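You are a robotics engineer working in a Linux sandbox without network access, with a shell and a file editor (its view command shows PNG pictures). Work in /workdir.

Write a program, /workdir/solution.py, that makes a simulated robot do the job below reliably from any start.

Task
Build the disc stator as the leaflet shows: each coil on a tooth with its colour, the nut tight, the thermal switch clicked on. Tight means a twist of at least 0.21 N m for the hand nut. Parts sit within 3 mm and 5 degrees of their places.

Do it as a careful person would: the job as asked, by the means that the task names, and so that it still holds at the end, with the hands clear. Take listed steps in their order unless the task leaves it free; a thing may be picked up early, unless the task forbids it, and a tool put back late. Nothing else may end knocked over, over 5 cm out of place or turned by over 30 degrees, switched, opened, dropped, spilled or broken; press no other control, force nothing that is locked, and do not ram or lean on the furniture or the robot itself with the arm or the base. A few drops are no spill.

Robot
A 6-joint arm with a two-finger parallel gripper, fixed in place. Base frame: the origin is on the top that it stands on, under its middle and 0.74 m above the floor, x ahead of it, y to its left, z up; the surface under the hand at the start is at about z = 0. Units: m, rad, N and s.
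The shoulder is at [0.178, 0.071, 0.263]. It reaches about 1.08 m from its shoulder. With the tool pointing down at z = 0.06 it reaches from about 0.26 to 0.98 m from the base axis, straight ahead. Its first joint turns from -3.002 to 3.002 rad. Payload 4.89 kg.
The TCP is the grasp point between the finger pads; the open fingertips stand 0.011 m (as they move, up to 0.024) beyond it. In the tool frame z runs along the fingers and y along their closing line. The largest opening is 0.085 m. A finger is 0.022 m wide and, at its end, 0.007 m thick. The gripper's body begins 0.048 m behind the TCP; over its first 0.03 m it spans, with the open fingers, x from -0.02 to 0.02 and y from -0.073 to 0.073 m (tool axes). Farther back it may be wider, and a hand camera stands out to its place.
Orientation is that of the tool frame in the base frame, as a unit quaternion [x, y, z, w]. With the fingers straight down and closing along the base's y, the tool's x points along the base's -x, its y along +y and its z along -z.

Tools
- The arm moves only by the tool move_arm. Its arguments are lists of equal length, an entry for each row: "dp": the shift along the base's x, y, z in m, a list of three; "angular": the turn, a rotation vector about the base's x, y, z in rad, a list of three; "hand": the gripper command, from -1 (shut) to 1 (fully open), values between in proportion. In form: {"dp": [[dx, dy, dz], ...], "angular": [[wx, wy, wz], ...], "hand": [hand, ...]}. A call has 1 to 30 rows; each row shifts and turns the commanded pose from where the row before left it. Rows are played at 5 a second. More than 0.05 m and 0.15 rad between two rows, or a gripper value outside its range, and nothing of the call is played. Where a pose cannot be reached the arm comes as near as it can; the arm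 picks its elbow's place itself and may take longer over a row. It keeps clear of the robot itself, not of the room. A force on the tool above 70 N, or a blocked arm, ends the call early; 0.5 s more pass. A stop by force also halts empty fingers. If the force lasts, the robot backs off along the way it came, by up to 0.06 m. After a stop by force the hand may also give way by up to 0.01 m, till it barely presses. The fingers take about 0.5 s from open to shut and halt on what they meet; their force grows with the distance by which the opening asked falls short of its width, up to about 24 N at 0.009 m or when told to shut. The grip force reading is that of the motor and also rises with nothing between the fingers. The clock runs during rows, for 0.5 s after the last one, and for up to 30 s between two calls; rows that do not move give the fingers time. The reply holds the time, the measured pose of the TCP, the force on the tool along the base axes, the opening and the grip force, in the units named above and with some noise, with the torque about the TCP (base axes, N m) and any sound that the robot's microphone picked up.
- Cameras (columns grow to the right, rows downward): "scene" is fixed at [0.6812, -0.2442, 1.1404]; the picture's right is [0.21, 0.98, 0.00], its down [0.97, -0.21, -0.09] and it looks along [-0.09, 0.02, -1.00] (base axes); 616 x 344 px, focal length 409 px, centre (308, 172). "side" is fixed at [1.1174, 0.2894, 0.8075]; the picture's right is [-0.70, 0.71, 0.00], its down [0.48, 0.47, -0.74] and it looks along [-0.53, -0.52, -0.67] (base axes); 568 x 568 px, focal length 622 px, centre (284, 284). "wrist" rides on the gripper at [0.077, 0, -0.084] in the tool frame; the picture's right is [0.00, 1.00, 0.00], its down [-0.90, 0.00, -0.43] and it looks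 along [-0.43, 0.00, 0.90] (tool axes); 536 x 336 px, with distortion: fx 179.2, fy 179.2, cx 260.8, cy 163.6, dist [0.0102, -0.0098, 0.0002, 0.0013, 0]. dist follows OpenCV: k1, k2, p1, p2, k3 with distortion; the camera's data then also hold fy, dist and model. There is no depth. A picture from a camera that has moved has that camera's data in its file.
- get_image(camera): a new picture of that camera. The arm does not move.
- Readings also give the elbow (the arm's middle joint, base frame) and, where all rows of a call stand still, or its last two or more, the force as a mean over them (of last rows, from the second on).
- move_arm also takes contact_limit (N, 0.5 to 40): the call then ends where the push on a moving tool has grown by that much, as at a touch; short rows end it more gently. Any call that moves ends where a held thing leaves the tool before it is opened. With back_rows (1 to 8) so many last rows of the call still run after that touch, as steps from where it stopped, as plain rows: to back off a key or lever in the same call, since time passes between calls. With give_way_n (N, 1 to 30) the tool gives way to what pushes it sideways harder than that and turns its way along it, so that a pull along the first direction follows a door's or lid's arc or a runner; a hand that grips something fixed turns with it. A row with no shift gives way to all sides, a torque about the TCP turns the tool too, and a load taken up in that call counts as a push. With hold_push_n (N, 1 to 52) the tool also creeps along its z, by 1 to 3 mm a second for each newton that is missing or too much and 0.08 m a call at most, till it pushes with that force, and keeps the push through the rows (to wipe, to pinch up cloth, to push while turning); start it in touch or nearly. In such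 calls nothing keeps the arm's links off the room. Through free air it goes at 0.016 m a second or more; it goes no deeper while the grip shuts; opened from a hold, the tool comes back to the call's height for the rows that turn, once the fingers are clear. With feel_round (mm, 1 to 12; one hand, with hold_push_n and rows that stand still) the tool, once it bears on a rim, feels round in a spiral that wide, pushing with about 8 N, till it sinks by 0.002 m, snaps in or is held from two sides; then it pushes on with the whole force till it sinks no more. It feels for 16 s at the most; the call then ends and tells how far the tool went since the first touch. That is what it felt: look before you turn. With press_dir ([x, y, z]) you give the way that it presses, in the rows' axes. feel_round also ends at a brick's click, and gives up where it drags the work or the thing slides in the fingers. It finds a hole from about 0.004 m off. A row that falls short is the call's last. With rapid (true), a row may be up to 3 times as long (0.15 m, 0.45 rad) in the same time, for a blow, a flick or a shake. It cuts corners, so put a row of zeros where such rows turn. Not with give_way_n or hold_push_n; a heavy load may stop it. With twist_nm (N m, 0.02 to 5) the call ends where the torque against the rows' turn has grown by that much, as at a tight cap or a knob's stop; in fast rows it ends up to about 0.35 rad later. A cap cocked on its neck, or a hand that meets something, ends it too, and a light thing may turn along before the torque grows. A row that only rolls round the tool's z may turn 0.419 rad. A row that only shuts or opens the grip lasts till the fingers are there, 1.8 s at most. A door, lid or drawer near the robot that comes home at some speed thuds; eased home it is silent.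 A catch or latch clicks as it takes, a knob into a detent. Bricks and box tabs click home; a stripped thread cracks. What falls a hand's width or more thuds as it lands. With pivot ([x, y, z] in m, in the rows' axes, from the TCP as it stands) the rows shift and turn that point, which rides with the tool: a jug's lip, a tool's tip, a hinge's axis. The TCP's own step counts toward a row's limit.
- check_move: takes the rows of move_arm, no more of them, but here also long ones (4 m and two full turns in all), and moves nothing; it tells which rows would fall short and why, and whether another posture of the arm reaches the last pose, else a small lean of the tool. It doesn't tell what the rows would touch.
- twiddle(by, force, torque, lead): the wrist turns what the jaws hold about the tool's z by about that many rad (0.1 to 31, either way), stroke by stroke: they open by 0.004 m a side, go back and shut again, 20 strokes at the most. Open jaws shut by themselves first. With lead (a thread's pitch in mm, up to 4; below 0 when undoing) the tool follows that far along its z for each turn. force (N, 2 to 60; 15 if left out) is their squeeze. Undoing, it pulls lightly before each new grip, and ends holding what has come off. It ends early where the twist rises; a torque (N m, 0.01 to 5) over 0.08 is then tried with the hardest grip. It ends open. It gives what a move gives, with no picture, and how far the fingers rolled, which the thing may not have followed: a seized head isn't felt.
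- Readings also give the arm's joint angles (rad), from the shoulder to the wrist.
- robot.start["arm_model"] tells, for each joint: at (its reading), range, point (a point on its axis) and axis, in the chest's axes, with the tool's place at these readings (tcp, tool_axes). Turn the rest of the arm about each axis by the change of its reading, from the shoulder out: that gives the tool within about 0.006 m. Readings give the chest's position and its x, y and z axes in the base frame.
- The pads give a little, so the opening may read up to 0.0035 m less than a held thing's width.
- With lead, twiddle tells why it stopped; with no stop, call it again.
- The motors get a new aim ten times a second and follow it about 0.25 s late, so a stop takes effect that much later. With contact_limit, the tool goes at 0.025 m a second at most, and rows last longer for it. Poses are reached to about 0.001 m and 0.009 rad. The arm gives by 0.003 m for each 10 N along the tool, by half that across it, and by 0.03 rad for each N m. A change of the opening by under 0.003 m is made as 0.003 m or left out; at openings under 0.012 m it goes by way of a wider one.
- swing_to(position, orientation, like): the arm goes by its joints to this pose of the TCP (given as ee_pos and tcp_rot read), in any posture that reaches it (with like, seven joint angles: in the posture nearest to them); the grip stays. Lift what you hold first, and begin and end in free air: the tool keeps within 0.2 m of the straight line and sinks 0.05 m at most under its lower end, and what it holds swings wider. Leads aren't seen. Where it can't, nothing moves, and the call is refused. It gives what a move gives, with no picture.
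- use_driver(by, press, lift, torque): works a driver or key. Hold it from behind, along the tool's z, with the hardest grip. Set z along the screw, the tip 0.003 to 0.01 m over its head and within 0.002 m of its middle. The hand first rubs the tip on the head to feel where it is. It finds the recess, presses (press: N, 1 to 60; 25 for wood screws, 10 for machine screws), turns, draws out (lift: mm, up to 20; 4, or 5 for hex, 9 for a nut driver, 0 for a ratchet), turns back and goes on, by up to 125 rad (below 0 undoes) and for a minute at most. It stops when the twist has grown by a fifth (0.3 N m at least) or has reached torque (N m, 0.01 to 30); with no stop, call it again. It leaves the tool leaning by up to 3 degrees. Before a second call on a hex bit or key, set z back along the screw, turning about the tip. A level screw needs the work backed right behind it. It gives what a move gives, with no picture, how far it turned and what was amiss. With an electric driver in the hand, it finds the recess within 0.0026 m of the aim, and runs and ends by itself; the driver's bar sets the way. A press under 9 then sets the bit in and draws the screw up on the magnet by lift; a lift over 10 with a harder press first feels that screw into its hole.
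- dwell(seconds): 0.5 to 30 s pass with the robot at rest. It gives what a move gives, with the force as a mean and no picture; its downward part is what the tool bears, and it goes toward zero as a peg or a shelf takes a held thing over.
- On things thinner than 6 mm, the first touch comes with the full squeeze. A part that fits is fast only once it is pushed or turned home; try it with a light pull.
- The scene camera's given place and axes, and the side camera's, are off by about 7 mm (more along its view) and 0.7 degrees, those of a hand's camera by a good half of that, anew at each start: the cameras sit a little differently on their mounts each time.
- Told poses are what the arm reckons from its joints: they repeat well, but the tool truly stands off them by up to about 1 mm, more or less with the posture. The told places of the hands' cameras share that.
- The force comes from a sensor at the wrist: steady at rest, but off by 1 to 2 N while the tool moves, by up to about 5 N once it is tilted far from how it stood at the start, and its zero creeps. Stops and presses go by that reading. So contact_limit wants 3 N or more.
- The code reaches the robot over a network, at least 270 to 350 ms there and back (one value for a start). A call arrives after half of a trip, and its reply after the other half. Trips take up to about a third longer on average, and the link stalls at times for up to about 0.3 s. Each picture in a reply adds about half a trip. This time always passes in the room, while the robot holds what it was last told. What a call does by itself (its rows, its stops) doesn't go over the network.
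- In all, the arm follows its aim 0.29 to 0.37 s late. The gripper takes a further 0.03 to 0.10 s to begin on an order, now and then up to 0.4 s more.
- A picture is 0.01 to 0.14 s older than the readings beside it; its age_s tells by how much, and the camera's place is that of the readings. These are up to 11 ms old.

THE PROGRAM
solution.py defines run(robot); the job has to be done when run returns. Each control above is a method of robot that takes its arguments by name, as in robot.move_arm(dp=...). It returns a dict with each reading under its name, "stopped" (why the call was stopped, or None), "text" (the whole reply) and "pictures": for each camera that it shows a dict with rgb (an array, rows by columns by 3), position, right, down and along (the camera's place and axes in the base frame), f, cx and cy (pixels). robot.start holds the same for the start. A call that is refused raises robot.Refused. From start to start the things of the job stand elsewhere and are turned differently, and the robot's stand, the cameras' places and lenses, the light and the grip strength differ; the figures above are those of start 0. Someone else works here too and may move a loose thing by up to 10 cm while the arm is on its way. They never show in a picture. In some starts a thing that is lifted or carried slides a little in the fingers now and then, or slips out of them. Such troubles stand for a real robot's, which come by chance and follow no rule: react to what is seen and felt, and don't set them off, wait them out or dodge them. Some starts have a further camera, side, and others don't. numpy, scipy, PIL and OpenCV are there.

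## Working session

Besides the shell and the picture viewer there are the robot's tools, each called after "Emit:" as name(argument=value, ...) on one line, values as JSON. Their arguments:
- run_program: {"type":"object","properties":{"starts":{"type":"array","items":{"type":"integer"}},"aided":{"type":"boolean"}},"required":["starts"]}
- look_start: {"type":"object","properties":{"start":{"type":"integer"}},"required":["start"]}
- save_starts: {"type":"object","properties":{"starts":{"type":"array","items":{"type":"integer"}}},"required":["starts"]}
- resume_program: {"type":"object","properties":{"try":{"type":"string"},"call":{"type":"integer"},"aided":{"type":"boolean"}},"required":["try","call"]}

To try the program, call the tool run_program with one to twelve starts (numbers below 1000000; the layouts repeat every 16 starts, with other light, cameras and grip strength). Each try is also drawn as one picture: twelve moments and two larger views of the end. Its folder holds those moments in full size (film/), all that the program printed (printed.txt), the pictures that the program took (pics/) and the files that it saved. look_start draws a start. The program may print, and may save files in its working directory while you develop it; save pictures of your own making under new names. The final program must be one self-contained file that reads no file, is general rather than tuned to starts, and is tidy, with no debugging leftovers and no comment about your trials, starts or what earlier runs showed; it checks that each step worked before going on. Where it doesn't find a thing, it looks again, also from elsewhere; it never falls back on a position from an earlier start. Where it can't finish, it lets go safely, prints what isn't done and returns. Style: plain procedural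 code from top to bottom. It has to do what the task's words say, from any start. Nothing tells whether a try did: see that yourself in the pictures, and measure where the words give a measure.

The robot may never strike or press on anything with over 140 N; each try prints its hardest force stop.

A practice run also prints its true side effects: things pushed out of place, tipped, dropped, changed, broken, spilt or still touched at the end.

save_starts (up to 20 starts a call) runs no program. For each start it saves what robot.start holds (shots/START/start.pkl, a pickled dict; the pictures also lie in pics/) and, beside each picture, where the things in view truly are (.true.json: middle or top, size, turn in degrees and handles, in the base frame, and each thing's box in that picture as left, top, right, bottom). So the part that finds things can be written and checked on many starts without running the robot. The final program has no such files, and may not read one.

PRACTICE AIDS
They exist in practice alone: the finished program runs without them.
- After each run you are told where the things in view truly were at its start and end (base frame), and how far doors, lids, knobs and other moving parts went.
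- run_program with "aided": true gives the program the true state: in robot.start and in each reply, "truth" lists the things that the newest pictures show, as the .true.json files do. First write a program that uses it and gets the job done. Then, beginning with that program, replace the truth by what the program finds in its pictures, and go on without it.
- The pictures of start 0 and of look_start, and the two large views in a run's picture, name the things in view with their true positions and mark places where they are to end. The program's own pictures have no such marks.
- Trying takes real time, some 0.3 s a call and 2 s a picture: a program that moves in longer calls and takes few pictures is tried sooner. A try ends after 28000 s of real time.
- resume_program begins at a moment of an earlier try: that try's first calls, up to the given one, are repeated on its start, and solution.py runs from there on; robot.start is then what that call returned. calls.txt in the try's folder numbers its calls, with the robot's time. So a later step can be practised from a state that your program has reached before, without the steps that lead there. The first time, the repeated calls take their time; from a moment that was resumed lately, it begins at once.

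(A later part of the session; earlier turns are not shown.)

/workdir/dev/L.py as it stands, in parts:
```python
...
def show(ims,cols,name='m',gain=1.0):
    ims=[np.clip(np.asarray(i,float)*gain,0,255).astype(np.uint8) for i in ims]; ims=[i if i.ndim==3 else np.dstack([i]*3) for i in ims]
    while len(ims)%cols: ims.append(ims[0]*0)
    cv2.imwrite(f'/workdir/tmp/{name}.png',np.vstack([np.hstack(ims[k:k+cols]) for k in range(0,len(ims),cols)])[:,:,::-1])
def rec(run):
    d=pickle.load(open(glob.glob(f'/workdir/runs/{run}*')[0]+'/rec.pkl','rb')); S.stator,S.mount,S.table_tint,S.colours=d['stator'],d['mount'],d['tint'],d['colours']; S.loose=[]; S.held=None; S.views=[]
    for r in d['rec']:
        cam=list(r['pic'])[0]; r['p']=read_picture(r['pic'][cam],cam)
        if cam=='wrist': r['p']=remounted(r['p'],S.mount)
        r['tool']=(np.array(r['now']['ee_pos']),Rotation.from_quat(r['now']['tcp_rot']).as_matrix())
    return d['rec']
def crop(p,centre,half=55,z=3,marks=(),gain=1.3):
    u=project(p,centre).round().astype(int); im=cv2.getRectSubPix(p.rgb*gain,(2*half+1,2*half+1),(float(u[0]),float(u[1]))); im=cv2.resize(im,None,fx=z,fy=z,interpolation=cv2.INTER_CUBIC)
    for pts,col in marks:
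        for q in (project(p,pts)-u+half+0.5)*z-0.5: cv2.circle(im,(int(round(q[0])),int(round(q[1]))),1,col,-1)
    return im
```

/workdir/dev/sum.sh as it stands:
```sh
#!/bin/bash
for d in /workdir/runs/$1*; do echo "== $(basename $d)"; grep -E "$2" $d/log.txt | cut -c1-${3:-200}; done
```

```bash
cd /workdir; dev/sum.sh 034 'INJECT|hint.*False|examine|shift|ways|down |SETBACK' 230 | grep -v injected | awk '/^==/{n=0} n++<28'
```

```text
== 034_start58
94 c56 p16 INJECT red coil edge [0.6471 -0.3392 0.] (((0.67 -0.33 0.032) 90) ((0.67 -0.33 0.032) 90))
100 c62 p18 hint red coil [0.6699 -0.3298 0.032] 0.9375 False
100 c62 p18 hint red coil [0.4893 -0.4255 0.0259] 0.5875 False
137 c71 p21 examine red coil [0.6699 -0.3298 0.032] ([0.6694 -0.3299 0.0343] [-0.9843 0.1757 0.0131]) 0.8403 (True True True)
137 c71 p21 ways ((-1 (12.69 12.84 15.22)) (1 (9.003 9.034 10.52)))
== 034_start60
107 c58 p16 down red coil [0.4911 0.0147 0.0229] 0.03922 [0.0005 -0.0007 0.001]
110 c60 p16 INJECT red coil side [0.4911 0.0147 0.] (((0.484 0.016 0.022) 90) ((0.484 0.016 0.022) 90))
120 c66 p18 hint red coil [0.4836 0.0157 0.0256] 0.9375 False
120 c66 p18 hint red coil [0.5834 -0.0661 0.0726] 0.6042 False
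155 c75 p21 examine red coil [0.4836 0.0157 0.0256] ([0.4838 0.0153 0.0255] [0.1532 0.9881 0.0158]) 0.9306 (True True True)
225 c115 p29 shift red coil [0.4838 0.0153 0.0255] 1 0.4789 -0.6981 0.051
250 c125 p30 down red coil [0.4913 0.0447 0.0123] 0.03615 [0.0002 0.0003 0.0041]
399 c182 p41 INJECT yellow coil edge [0.5323 -0.151 0.] (((0.558 -0.059 0.012) 180) ((0.558 -0.059 0.012) 180))
475 c230 p51 shift yellow coil [0.9539 -0.2344 0.012] 1 0.02171 -0.1745 0.048
498 c241 p52 down yellow coil [0.8507 -0.1066 0.012] 0.01386 [-0.0001 0.0002 -0.0002]
679 c311 p68 INJECT blue coil edge [0.4725 -0.2122 0.] (((0.449 -0.136 0.02) 90) ((0.449 -0.136 0.02) 90))
710 c320 p71 hint blue coil [0.6081 -0.3122 0.0234] 0.625 False
710 c320 p71 hint blue coil [0.4049 -0.0985 0.0119] 0.5417 False
735 c329 p74 examine blue coil [0.6081 -0.3122 0.0234] ([0.5909 -0.312 0.0356] [0.5278 0.8485 -0.0385]) 0.2847 (False False False)
763 c339 p77 examine blue coil [0.4049 -0.0985 0.0119] ([0.408 -0.1068 0.0112] [-0.0048 0.0701 0.9975]) 0.9625 (True True True)
778 c342 p78 hint blue coil [0.3883 -0.0742 0.0826] 0.6667 False
778 c342 p78 hint blue coil [0.4182 -0.1059 0.0354] 0.5417 False
778 c342 p78 hint blue coil [0.3658 -0.0244 0.077] 0.5 False
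807 c351 p81 examine blue coil [0.3883 -0.0742 0.0826] ([0.4118 -0.107 0.0114] [-0.1024 -0.0075 0.9947]) 0.5958 (True True True)
836 c361 p84 examine blue coil [0.4182 -0.1059 0.0354] ([0.4079 -0.1065 0.0111] [0.0306 0.0518 0.9982]) 0.9708 (True True True)
849 c364 p85 hint blue coil [0.4765 -0.3632 0.028] 0.5833 False
849 c364 p85 hint blue coil [0.42 -0.147 0.0617] 0.4583 False
883 c374 p88 examine blue coil [0.4765 -0.3632 0.028] ([0.4736 -0.3388 0.0355] [0.8636 0.5024 0.042]) 0.2569 (False False False)
911 c384 p91 examine blue coil [0.42 -0.147 0.0617] ([0.4302 -0.125 0.013] [-0.9138 0.3911 0.1098]) 0.3889 (False False False)
1014 c412 p100 hint blue coil [0.3987 -0.1117 0.0013] 0.8375 False
1014 c412 p100 hint blue coil [0.4448 -0.0779 0.0537] 0.5417 False
1050 c421 p103 examine blue coil [0.3987 -0.1117 0.0013] ([0.4083 -0.1065 0.0108] [-0.0161 0.0356 0.9992]) 0.9792 (True True True)
== 034_start63
109 c64 p17 SETBACK the fingers did not close on the red coil
179 c106 p25 shift red coil [0.8738 -0.4297 0.012] 1 0.01489 -0.1745 0.044
202 c118 p26 down red coil [0.7688 -0.1631 0.012] 0.01363 [-0.0003 -0.0005 0.0001]
265 c158 p32 INJECT yellow coil edge [0.5551 -0.2576 0.] (((0.653 -0.213 0.012) 180) ((0.653 -0.213 0.012) 180))
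271 c164 p34 hint yellow coil [0.6245 -0.215 0.0496] 0.7292 False
309 c174 p37 examine yellow coil [0.6245 -0.215 0.0496] ([0.6516 -0.2131 0.0345] [0.0227 0.0164 -0.9996]) 0.9792 (True True True)
309 c174 p37 ways ((-1 (7.327 7.474 7.635)) (1 (6.102 6.21 6.451)))
== 034_start65
100 c62 p16 down red coil [0.7004 -0.175 0.0259] 0.03413 [0.0004 -0.0001 0.0016]
103 c64 p16 INJECT red coil side [0.7004 -0.175 0.] (((0.695 -0.174 0.022) 90) ((0.695 -0.174 0.022) 90))
110 c70 p18 hint red coil [0.6963 -0.1682 0.0129] 0.6875 False
154 c80 p21 examine red coil [0.6963 -0.1682 0.0129] ([0.6952 -0.1739 0.0233] [0.1326 0.9911 0.009]) 0.8125 (True True True)
154 c81 p21 shift red coil [0.6952 -0.1739 0.0233] 1 0.4684 -0.6981 0.051
184 c91 p22 down red coil [0.5806 -0.0548 0.0122] 0.04955 [0.0003 0. 0.0023]
253 c132 p29 shift red coil [0.966 -0.1679 0.012] 1 0.02487 -0.1745 0.044
276 c144 p30 down red coil [0.6407 0.0051 0.012] 0.01357 [0.0006 -0.0003 -0.0002]
338 c187 p36 down yellow coil [0.8505 -0.1153 0.0229] 0.03218 [0.0007 0.0001 0.0014]
341 c189 p36 INJECT yellow coil side [0.8505 -0.1153 0.] (((0.843 -0.116 0.022) 90) ((0.843 -0.116 0.022) 90))
349 c195 p38 hint yellow coil [0.845 -0.1191 0.0496] 0.9167 False
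392 c205 p41 examine yellow coil [0.845 -0.1191 0.0496] ([0.8425 -0.1157 0.0271] [0.0206 0.9998 -0.0036]) 0.8194 (True True True)
455 c241 p47 shift yellow coil [0.8425 -0.1157 0.0271] 1 0.4656 -0.6981 0.051
485 c256 p49 down yellow coil [0.8505 -0.1153 0.0121] 0.07087 [0.0001 -0.0006 0.0013]
544 c295 p55 INJECT blue coil edge [0.4037 -0.2454 0.] (((0.383 -0.335 0.012) 0) ((0.383 -0.335 0.012) 0))
673 c380 p68 down centre bush [0.7303 -0.2651 0.017] 0.02723 [0.0007 -0.0004 0.0028]
676 c382 p68 INJECT centre bush side [0.7303 -0.2651 0.] (((0.725 -0.263 0.017) 90) ((0.725 -0.263 0.017) 90))
683 c388 p70 hint centre bush [0.4907 -0.3133 0.0017] 0.6875 False
706 c397 p73 examine centre bush [0.4907 -0.3133 0.0017] ([0.4796 -0.293 0.0373] [-0.7199 0.5189 0.461]) 0.5208 (False True False)
722 c401 p74 hint centre bush [0.7277 -0.2647 0.0151] 0.6042 False
722 c401 p74 hint centre bush [0.8373 -0.2386 -0.] 0.5417 False
722 c401 p74 hint centre bush [0.6279 -0.268 0.0895] 0.5208 False
722 c401 p74 hint centre bush [0.5392 -0.3228 0.0355] 0.5 False
722 c401 p74 hint centre bush [0.5776 -0.2577 0.0716] 0.5 False
742 c410 p77 examine centre bush [0.7277 -0.2647 0.0151] ([0.7266 -0.2637 0.0165] [0.3658 0.9302 -0.0298]) 0.5417 (True True True)
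742 c411 p77 shift centre bush [0.7266 -0.2637 0.0165] 1 0.1652 -0.6981 0.034
750 c414 p78 SETBACK the centre bush is not as it was seen before
```

```bash
cd /workdir/dev; grep -A40 'c401 p74' ../runs/034_start65/log.txt | grep -v -E 'seated|parts|hint' | cut -c1-190 | head -30; cat > t8.py <<'E'
from L import *
R=rec('034_start65'); ims=[crop(R[i]['p'],np.array([0.725,-0.263,0.017]),half=35,z=3) for i in (70,74,75,76,77,78)]
R=rec('034_start60'); ims+=[crop(R[i]['p'],np.array([0.449,-0.136,0.02]),half=35,z=3) for i in (70,71,78,85,89,90)]
R=rec('034_start58'); ims+=[crop(R[i]['p'],np.array([0.67,-0.33,0.032]),half=70,z=1.5)[:213,:213] for i in (17,18,19,20,21,21)]
show([cv2.resize(i,(213,213)) for i in ims],6)
E
python3 t8.py
```

```text
742 c410 p77 examine centre bush [0.7277 -0.2647 0.0151] ([0.7266 -0.2637 0.0165] [0.3658 0.9302 -0.0298]) 0.5417 (True True True)
742 c411 p77 shift centre bush [0.7266 -0.2637 0.0165] 1 0.1652 -0.6981 0.034
750 c414 p78 follow centre bush [0.7264 -0.2612 0.0165] [-0.0001 0.0025 0.] 0.1847 0.3542
750 c414 p78 SETBACK the centre bush is not as it was seen before
787 c430 p83 examine centre bush [0.4993 -0.1978 0.0249] ([0.5014 -0.1872 0.042] [0.6446 0.761 0.0727]) 0.4167 (False False False)
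815 c440 p86 examine centre bush [0.5523 -0.2366 0.0251] ([0.5718 -0.2469 0.0418] [0.6158 0.7868 0.0408]) 0.3958 (False False False)
851 c453 p90 examine centre bush [0.7304 -0.2653 0.0225] ([0.7281 -0.2645 0.0187] [0.365 0.9307 -0.0237]) 0.5486 (True True True)
851 c454 p90 shift centre bush [0.7281 -0.2645 0.0187] 1 0.1655 -0.6981 0.034
860 c457 p91 follow centre bush [0.7216 -0.2687 0.0187] [-0.0065 -0.0042 0.] -0.228 0.25
860 c457 p91 SETBACK the centre bush is not as it was seen before
897 c473 p96 examine centre bush [0.4908 -0.1928 0.0172] ([0.5018 -0.1847 0.0431] [-0.4274 0.9005 -0.0798]) 0.4236 (False False False)
925 c483 p99 examine centre bush [0.5569 -0.2616 0.0274] ([0.5699 -0.2472 0.0494] [0.566 0.8162 -0.1164]) 0.4514 (False False False)
961 c496 p103 examine centre bush [0.7255 -0.2646 0.012] ([0.728 -0.2652 0.0205] [0.3977 0.9146 -0.0732]) 0.5417 (True True True)
961 c497 p103 shift centre bush [0.728 -0.2652 0.0205] 1 0.1648 -0.6981 0.034
970 c500 p104 follow centre bush [0.7219 -0.2704 0.0205] [-0.0061 -0.0052 0.] -0.09512 0.2917
970 c500 p104 SETBACK the centre bush is not as it was seen before
```

View /workdir/tmp/m.png

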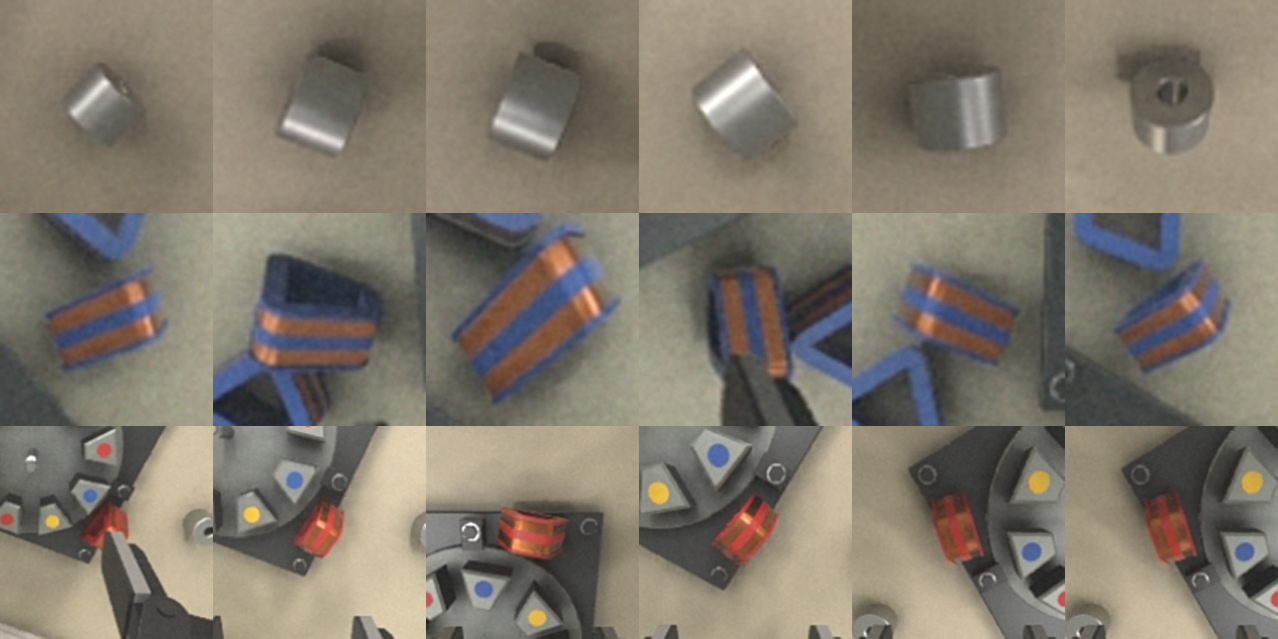

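```bash
cd /workdir; wc -l src/*.py; cat src/a_base.py src/b_move.py
```

```text
  215 src/a_base.py
  227 src/b_move.py
  118 src/c_stator.py
  216 src/d_parts.py
  148 src/e_find.py
  177 src/f_handle.py
  199 src/g_fit.py
   23 src/z_gather.py
   32 src/z_log.py
   32 src/z_x.py
 1387 total
"""Builds the disc stator: nine coils, the centre bush, the connection board, the hand nut, the thermal switch.

A pose is a pair (position, axes) in the base frame. A part's pose is that of its middle, with z up when fitted.
"""
from contextlib import suppress
from types import SimpleNamespace

import cv2
import numpy as np
from scipy.optimize import least_squares
from scipy.spatial.transform import Rotation

PI = np.pi
UP = np.array([0.0, 0.0, 1.0])
STILL = [0.0, 0.0, 0.0]

# The arm and its hand.
SHOULDER = np.array([0.06, 0.0, 0.263])
UPPER_ARM, FOREARM, SIDE_OFFSET, WRIST_LINK, HAND_LENGTH = 0.425, 0.392, 0.134, 0.1, 0.242
ROLL_LIMIT, FOLD_LIMIT = 2.93, 1.1
FULL_OPENING, GRIP_PLAY, LOOK_BACK = 0.085, 0.014, 0.11
CAMERA_PLACE, CAMERA_TILT = np.array([0.0768, 0.0, -0.0845]), 0.4455
CLEAR_ROWS = 187

# What stands round the work: the robot's raised plate and its post, and the leaflets behind the stator.
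STAND_MIDDLE, STAND_HALF = np.array([0.015, -0.02, 0.08]), np.array([0.135, 0.195, 0.02])
POST = (-0.087, -0.17, 0.03, 1.0)
LEAFLET_GAP, LEAFLET_SLOPE, LEAFLET_TOP, WALL_GAP = 0.2, np.radians(58), 0.265, 0.44
LEAFLET_MIDDLES, LEAFLET_HALF = np.array([-0.012, 0.65]), 0.25
CLUTTER_TOP = 0.03

# The stator, in its own frame: x points from the stud to the switch holder.
PLATE_HALF, PLATE_TOP, SEAT, TOOTH_TOP, STUD_TOP = 0.111, 0.010, 0.022, 0.049, 0.076
COIL_RING, DOT_RING, DOT_RADIUS = 0.061, 0.0635, 0.0063
TAB_RING, TAB_TOP, BOARD_SEAT, NUT_SEAT, NUT_TRAVEL = 0.100, 0.032, 0.046, 0.064, 0.009
TOOTH_ANGLES = (np.arange(9) + 0.5) * 2 * PI / 9
THREAD_PITCH, NUT_TWISTS = 1.5, (0.3, 0.3, 0.3, 0.3, 0.27, 0.24)

# The parts: their sizes, and their tints (log red/green, log blue/green) beside the table's.
COILS = ("red coil", "yellow coil", "blue coil")
BUSH, BOARD, NUT, SWITCH = "centre bush", "connection board", "hand nut", "thermal switch"
ROUND = (BUSH, BOARD, NUT)
SIZES = {**{coil: (0.044, 0.051, 0.024) for coil in COILS}, BUSH: (0.034, 0.034, 0.024),
         BOARD: (0.090, 0.090, 0.018), NUT: (0.032, 0.032, 0.016), SWITCH: (0.0206, 0.0146, 0.026)}
TINTS = {"red coil": (0.65, 0.05), "yellow coil": (0.13, -0.56), "blue coil": (-0.24, 0.49), BUSH: (-0.07, 0.10),
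         BOARD: (-0.18, -0.22), NUT: (0.13, -0.48), SWITCH: (-0.04, 0.08)}
CONTRASTS = {"red coil": (2.2, -1.1, -1.1), "yellow coil": (1.0, 1.0, -2.0), "blue coil": (-1.1, -1.1, 2.2),
             BUSH: (-5.0, 0.0, 5.0), BOARD: (2.5, -2.5, 0.0), NUT: (3.0, 1.5, -4.5), SWITCH: (0.0, 0.5, 1.5)}
COIL_GRIPS = ((0.0, 0.0, 0.0, 0.044), (0.0087, 0.0022, 1.222, 0.048), (0.0, 0.0053, 0.733, 0.053))
COIL_HOLE = np.array([[-0.0146, 0.008, 0], [-0.0146, -0.008, 0], [0.0146, -0.0186, 0], [0.0146, 0.0186, 0]])
COIL_WALL = 0.0074

# How far a part may be shifted along, and turned about, the base's axes when it is fitted to a picture.
ON_TABLE, ON_SEAT = (0.005, 0.005, 0.0, 0.0, 0.0, 0.2), (0.002, 0.002, 0.0, 0.0, 0.0, 0.03)
IN_HAND, ANYHOW = (0.0001, 0.0001, 0.004, 0.0, 0.0, 0.0), (0.005, 0.005, 0.005, 0.2, 0.2, 0.2)

S = SimpleNamespace()


class Setback(Exception):
    """A step went wrong and may be tried again."""


class Unfinished(Exception):
    """The job cannot be carried on."""


# ---------------------------------------------------------------- poses

def turn(vector):
    return cv2.Rodrigues(np.array(vector, float))[0]


def turn_between(axes_from, axes_to):
    return Rotation.from_matrix(axes_to @ axes_from.T).as_rotvec()


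def heading(angle):
    return np.array([np.cos(angle), np.sin(angle), 0.0])


def bearing(vector):
    return np.arctan2(vector[1], vector[0])


def apart(a, b):
    """The distance between two points as seen from above."""
    return np.hypot(a[0] - b[0], a[1] - b[1])


def compose(a, b):
    return a[0] + a[1] @ b[0], a[1] @ b[1]


def invert(pose):
    return -pose[1].T @ pose[0], pose[1].T


def shifted(pose, shift):
    return pose[0] + shift, pose[1]


def backed(pose, distance):
    """The tool pose drawn back along the fingers."""
    return shifted(pose, -distance * pose[1][:, 2])


def tool_axes(yaw, pitch=0.0):
    """Fingers down with the camera towards yaw; a positive pitch raises the camera's side."""
    return turn(yaw * UP) @ np.diag([1.0, -1.0, -1.0]) @ turn([0, pitch, 0])


# ---------------------------------------------------------------- the arm's posture

def posture_of(pose):
    """Swing of the base, reach and height of the forearm's end, and the three angles of the wrist.

    S.wrist is 1 while the wrist stands ahead of the forearm's end, and -1 while it is folded back.
    """
    side, along = pose[1][:, 0], pose[1][:, 2]
    wrist = pose[0] - HAND_LENGTH * along - SHOULDER
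    swing = bearing(wrist) - np.arcsin(SIDE_OFFSET / max(np.hypot(*wrist[:2]), SIDE_OFFSET))
    ahead, left = heading(swing), heading(swing + PI / 2)
    link = np.cross(along, left)
    link /= np.linalg.norm(link)
    dip = np.arctan2(-link[2], link @ ahead) + (1 - S.wrist) * PI / 2
    link *= S.wrist
    end = wrist - WRIST_LINK * link
    return np.array([swing, end @ ahead, end[2], dip, S.wrist * np.arccos(along @ left),
                     np.arctan2(np.cross(side, link) @ along, -link @ side)])


def pose_of(posture):
    swing, reach, height, dip, lean, roll = posture
    link = turn(swing * UP) @ turn([0, dip, 0])
    wrist = SHOULDER + turn(swing * UP) @ [reach, SIDE_OFFSET, height] + WRIST_LINK * link[:, 0]
    axes = link @ turn([PI / 2 - lean, 0, 0]) @ np.diag([-1.0, 1.0, -1.0]) @ turn(roll * UP)
    return wrist + HAND_LENGTH * axes[:, 2], axes


def joints_of(posture):
    """The joint angles, as the robot reads them."""
    swing, reach, height, dip, lean, roll = posture
    stretch = reach ** 2 + height ** 2 - UPPER_ARM ** 2 - FOREARM ** 2
    elbow = np.arccos(np.clip(stretch / (2 * UPPER_ARM * FOREARM), -1, 1))
    shoulder = np.arctan2(reach, height) - np.arctan2(FOREARM * np.sin(elbow), UPPER_ARM + FOREARM * np.cos(elbow))
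    return np.array([swing, shoulder, 0.0, elbow, shoulder + elbow - dip, lean, roll])


def reach_to_spare(posture):
    """How far the posture is from the arm's limits and the forearm from the post; below zero it is out of reach."""
    stretch, joints = np.hypot(posture[1], posture[2]), joints_of(posture)
    ahead, left, _ = (np.array(POST[:3]) - SHOULDER) @ turn(posture[0] * UP)
    post = np.hypot(max(min(UPPER_ARM * np.sin(joints[1]), posture[1]) - ahead, 0), min(left, 0))
    return min(stretch - 0.16, 0.805 - stretch, posture[1] - 0.08, post - 0.082, 0.03 - min(left, ahead),
               0.2 * (ROLL_LIMIT - abs(joints[6])), 0.2 * (joints[4] + FOLD_LIMIT))


def tip_length(opening):
    """How far the fingertips stand beyond the TCP."""
    return 0.024 - 0.057 + np.sqrt(0.057 ** 2 - (opening / 2 - 0.0063) ** 2)


# ---------------------------------------------------------------- pictures

def project(picture, points):
    x, y, z = ((points - picture.position) @ picture.axes).T
    z = np.maximum(z, 1e-3)
    x, y = np.clip(x / z, -2, 2), np.clip(y / z, -2, 2)
    k1, k2, p1, p2, k3 = picture.dist
    r2 = x * x + y * y
    gain = 1 + r2 * (k1 + r2 * (k2 + r2 * k3))
    u = x * gain + 2 * p1 * x * y + p2 * (r2 + 2 * x * x)
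    v = y * gain + 2 * p2 * x * y + p1 * (r2 + 2 * y * y)
    return np.stack([u.T, v.T], -1) * picture.focal + picture.centre


def remounted(picture, mount):
    """The picture with its camera shifted and turned a little on its mount."""
    position, axes = compose((picture.position, picture.axes), (mount[:3], turn(mount[3:])))
    return SimpleNamespace(**{**vars(picture), "position": position, "axes": axes})


def read_picture(shot, camera):
    axes = Rotation.from_matrix(np.column_stack([shot["right"], shot["down"], shot["along"]])).as_matrix()
    rgb = np.asarray(shot["rgb"], np.float32)
    return SimpleNamespace(rgb=rgb, position=np.array(shot["position"], float), axes=axes,
                           focal=np.array([shot["f"], shot.get("fy", shot["f"])]),
                           centre=np.array([shot["cx"], shot["cy"]]), dist=shot.get("dist", np.zeros(5)),
                           rows=CLEAR_ROWS if camera == "wrist" else len(rgb))


def sample(image, pixels):
    pixels = np.asarray(pixels, np.float32)
    grid = pixels if pixels.ndim == 3 else pixels[None]
    values = cv2.remap(image, grid, None, cv2.INTER_CUBIC, borderMode=cv2.BORDER_REPLICATE)
    return values if pixels.ndim == 3 else values[0]


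def in_view(picture, pixels):
    """Which pixels lie in the part of the picture that the fingers never hide."""
    u, v = pixels[..., 0], pixels[..., 1]
    return (u > 2) & (u < picture.rgb.shape[1] - 3) & (v > 2) & (v < picture.rows - 3)


def square(half, step):
    """Points of a level square grid round the origin."""
    line = np.arange(-round(half / step), round(half / step) + 1) * step
    x, y = np.meshgrid(line, line)
    return np.stack([x, y, np.zeros_like(x)], -1)


def tint(rgb):
    logs = np.log(np.maximum(rgb, 0) + 4)
    return np.stack([logs[..., 0] - logs[..., 1], logs[..., 2] - logs[..., 1]], -1)


# ---------------------------------------------------------------- keeping clear

def hand_balls(opening):
    """Balls that cover the hand, in the tool frame: x, y, z, radius and the room wanted round each."""
    y, tip = opening / 2, tip_length(opening)
    finger = [(x, y + 0.004, tip - z, 0.005, 0.003) for x in (-0.006, 0.006) for z in (0.005, 0.016, 0.028)]
    finger += [(0, y + 0.016, tip - 0.052, 0.016, 0.008), (0, 0.022 + 0.7 * y, -0.06, 0.022, 0.012)]
    body = [(0, 0, -0.088, 0.04, 0.015), (0, 0, -0.13, 0.042, 0.015), (0, 0, -0.19, 0.045, 0.02),
            (-0.042, 0, -0.08, 0.024, 0.012), (-0.042, 0, -0.105, 0.024, 0.012), (0.082, 0, -0.097, 0.021, 0.015)]
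    return np.array(finger + [(x, -y, *rest) for x, y, *rest in finger] + body)


def arm_balls(pose, posture):
    """Balls that cover the wrist and the forearm, in the base frame."""
    ahead, shoulder = heading(posture[0]), joints_of(posture)[1]
    elbow = SHOULDER + UPPER_ARM * (np.sin(shoulder) * ahead + np.cos(shoulder) * UP)
    end = SHOULDER + posture[1] * ahead + posture[2] * UP
    wrist = [pose[0] - HAND_LENGTH * pose[1][:, 2], end + SIDE_OFFSET * heading(posture[0] + PI / 2), end]
    return np.array([(*point, 0.06, 0.03) for point in wrist]
                    + [(*(end + share * (elbow - end)), 0.045, 0.01) for share in (0.25, 0.5)])


def box_distance(points, half):
    beyond = np.abs(points) - half
    return np.linalg.norm(np.maximum(beyond, 0), axis=-1) + np.minimum(beyond.max(-1), 0)


def pillar_distance(points, pillars):
    """Distance to the nearest of some upright cylinders, each given as x, y, radius and top."""
    pillars = np.array(pillars)
    radial = np.linalg.norm(points[:, None, :2] - pillars[:, :2], axis=2)
    return box_distance(np.stack([radial, np.abs(points[:, 2:]) + 0 * radial], -1), pillars[:, 2:]).min(1)


def room_at(points, ignore=None):
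    """Distance from points to all that stands on the table; ignore is a loose part or the stator."""
    local = (points - S.stator[0]) @ S.stator[1]
    face = (local[:, 0] + LEAFLET_GAP) * np.sin(LEAFLET_SLOPE) + local[:, 2] * np.cos(LEAFLET_SLOPE)
    side = np.abs(local[:, 1:2] - LEAFLET_MIDDLES).min(1) - LEAFLET_HALF
    leaflet = np.max([face, side, local[:, 2] - LEAFLET_TOP], axis=0)
    if ignore is not None and ignore is not S.stator:
        leaflet = np.maximum(leaflet, 0.06 - np.linalg.norm(points - ignore.pose[0], axis=1))
    distances = [leaflet, local[:, 0] + WALL_GAP, box_distance(points - STAND_MIDDLE, STAND_HALF)]
    pillars = [POST] + [(*part.pose[0][:2], spread_of(part.kind), part.top) for part in S.loose if part is not ignore]
    if ignore is not S.stator:
        distances.append(box_distance(local, [PLATE_HALF, PLATE_HALF, PLATE_TOP]))
        pillars += [(*S.stator[0][:2], radius, top) for radius, top in ((0.112, TAB_TOP), (0.09, 0.05), (0.016, 0.081))]
    return np.min(distances + [pillar_distance(points, pillars)], axis=0)


def spread_of(kind):
    """The radius of a part as seen from above."""
    return 0.031 if kind in COILS else 0.016 if kind == SWITCH else SIZES[kind][0] / 2


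def strain(pose, opening, ignore=None, floor=0.0, load=None):
    """Zero for an easy pose, about one for each place where it comes to touch, infinite out of reach."""
    posture = posture_of(pose)
    spare = reach_to_spare(posture)
    if spare < 0:
        return np.inf
    balls = hand_balls(opening) if load is None else np.vstack([hand_balls(opening), load])
    balls[:, :3] = pose[0] + balls[:, :3] @ pose[1].T
    balls = np.vstack([balls, arm_balls(pose, posture)])
    room = np.minimum(room_at(balls[:, :3], ignore), balls[:, 2] - floor) - balls[:, 3]
    return (np.maximum(1 - room / balls[:, 4], 0) ** 2).sum() + 0.1 * max(1 - spare / 0.03, 0) ** 2


def load_balls():
    """Balls round the foot of the held part, in the tool frame."""
    if S.held is None:
        return None
    position, axes = S.held.pose
    radius, depth = spread_of(S.held.kind), SIZES[S.held.kind][2] / 2
    foot = position - depth * here()[1][2]
    level = here()[1].T
    return np.array([(*(foot + level @ (radius * heading(a))), 0.0, 0.008) for a in np.arange(8) * PI / 4])


# ---------------------------------------------------------------- moving

def here():
    return np.array(S.now["ee_pos"]), Rotation.from_quat(S.now["tcp_rot"]).as_matrix()


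def note(reply):
    """Keeps the readings of a reply, and notices when the held part has left the fingers."""
    S.now = reply
    if S.held is not None and reply["opening"] < S.held.width - 0.008:
        kind, S.held, S.last_seen = S.held.kind, None, here()[0] * [1, 1, 0]
        raise Setback(f"the {kind} slipped out of the fingers")
    return reply


def play(shifts, turns, **options):
    """Plays rows with the present grip; returns why they ended early, or None."""
    command = float(np.clip(2 * S.opening / FULL_OPENING - 1, -1, 1))
    for first in range(0, len(shifts), 30):
        rows = slice(first, first + 30)
        reply = note(S.robot.move_arm(dp=np.array(shifts[rows]).tolist(), angular=np.array(turns[rows]).tolist(),
                                      hand=[command] * len(shifts[rows]), **options))
        if reply["stopped"] or "out of reach" in reply["text"]:
            return reply["stopped"] or "out of reach"
    return None


def rows_through(poses, step=0.048, angle=0.145):
    shifts, turns = [], []
    for a, b in zip([here()] + poses, poses):
        shift, rotation = b[0] - a[0], turn_between(a[1], b[1])
        count = int(max(np.linalg.norm(shift) / step, np.linalg.norm(rotation) / angle)) + 1
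        shifts += [shift / count] * count
        turns += [rotation / count] * count
    return shifts, turns


def glide(*poses):
    trouble = play(*rows_through(list(poses)))
    if trouble:
        raise Setback(f"the arm stopped on its way: {trouble}")


def settle(pose):
    """Moves straight to a pose close by and takes out what error is left."""
    for _ in range(2):
        if np.linalg.norm(here()[0] - pose[0]) > 0.0006 or np.linalg.norm(turn_between(here()[1], pose[1])) > 0.01:
            glide(pose)


def feel_to(pose, force=6):
    """Moves slowly straight to a pose; true if it met something on the way."""
    return play(*rows_through([pose], step=0.004), contact_limit=force) is not None


def set_opening(opening):
    S.opening = opening
    play([STILL], [STILL])


def route(goal):
    """The lowest clear way to a pose: straight up, round the base, and straight down."""
    start = here()
    first, last = posture_of(start), posture_of(goal)
    count = int(max(np.abs(last - first) / [0.07, 0.04, 1, 0.1, 0.1, 0.1])) + 1
    line = [pose_of(first + (last - first) * share) for share in np.linspace(0, 1, count + 1)]
    slope = np.linspace(start[0][2], goal[0][2], count + 1)
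    heights = np.arange(slope.min(), max(slope.max(), 0.45) + 0.01, 0.01)
    columns = [[(np.array([*position[:2], z]), axes) for z in heights] for position, axes in line]
    columns = [[pose for pose in column if reach_to_spare(posture_of(pose)) > 0.002] or column for column in columns]
    opening, load, options = max(S.now["opening"], S.opening), load_balls(), []
    for height in heights[::2]:
        way = [min(column, key=lambda pose: abs(pose[0][2] - max(z, height))) for column, z in zip(columns, slope)]
        worst = max(strain(pose, opening, floor=CLUTTER_TOP, load=load) for pose in way)
        options.append((min(worst, 1e6) + 0.5 * height, way))
        if worst < 0.15:
            break
    log('route', min(option[0] for option in options), goal[0]) if min(option[0] for option in options) > 0.8 else None
    return min(options, key=lambda option: option[0])[1] + [goal]


def travel(goal):
    glide(*route(goal))


def within_reach(*poses):
    """Asks the robot whether it can travel to the first pose and go on straight through the others."""
    way = route(poses[0])
    shifts, turns = rows_through(way[:-1:len(way) // 16 + 1] + way[-2:] + list(poses[1:]), step=2.0, angle=2.0)
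    return not S.robot.check_move(dp=np.array(shifts).tolist(), angular=np.array(turns).tolist(),
                                  hand=[1.0] * len(shifts)).get("would fall short")


def take_posture(posture):
    """Swings the arm into a posture by its joints, unless it stands so already."""
    joints, (position, axes) = joints_of(posture), pose_of(posture)
    if np.abs(joints - S.now["joint angles"]).max() > 0.3:
        with suppress(S.robot.Refused):
            note(S.robot.swing_to(position=position.tolist(), orientation=Rotation.from_matrix(axes).as_quat().tolist(),
                                  like=joints.tolist()))
    S.wrist = np.sign(S.now["joint angles"][5])
    if np.abs(joints - S.now["joint angles"]).max() > 0.3:
        raise Setback("the arm found no way into the posture that it needs")


def fold_wrist(side):
    """Folds the wrist back (-1) or ahead (1), in free air on the open side of the stator."""
    if S.wrist != side:
        swing = bearing(S.stator[0] - SHOULDER) + 0.3
        before, after = (np.array([swing, 0.42, 0.18, (1 - s) * PI / 2, s * PI / 2, 0]) for s in (S.wrist, side))
        travel(pose_of(before))
        take_posture(after)


def effort(pose):
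    """A small cost for the way from the present pose."""
    return 0.01 * np.abs(posture_of(pose) - posture_of(here()))[[0, 3, 4, 5]].sum()


# ---------------------------------------------------------------- looking

def take_picture(camera="wrist"):
    picture = read_picture(S.robot.get_image(camera=camera)["pictures"][camera], camera)
    return remounted(picture, S.mount) if camera == "wrist" else picture


def viewpoint(target, distance, yaw, pitch):
    """The tool pose that shows the target a little above the middle of the wrist picture."""
    axes, angle = tool_axes(yaw, pitch), 0.2 - CAMERA_TILT
    return target - axes @ (CAMERA_PLACE + distance * np.array([np.sin(angle), 0, np.cos(angle)])), axes


def look_at(target, distance, yaw=None, pitch=0.0):
    """Takes a wrist picture of a point, from an easy pose as near to the given yaw and pitch as may be."""
    options = []
    for heading_tried in (yaw or 0.0) + np.arange(16) * PI / 8:
        for pitch_tried in pitch + np.array([0, -0.25, 0.25, 0.5]):
            pose = viewpoint(target, distance, heading_tried, pitch_tried)
            wish = effort(pose) if yaw is None else 0.5 * (1 - np.cos(heading_tried - yaw))
            cost = strain(pose, FULL_OPENING, floor=CLUTTER_TOP) + wish + 0.2 * abs(pitch_tried - pitch)
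            options.append((cost, pose))
    for cost, pose in sorted(options, key=lambda option: option[0])[:8]:
        if cost < np.inf and within_reach(pose):
            travel(pose)
            break
    return take_picture()
```

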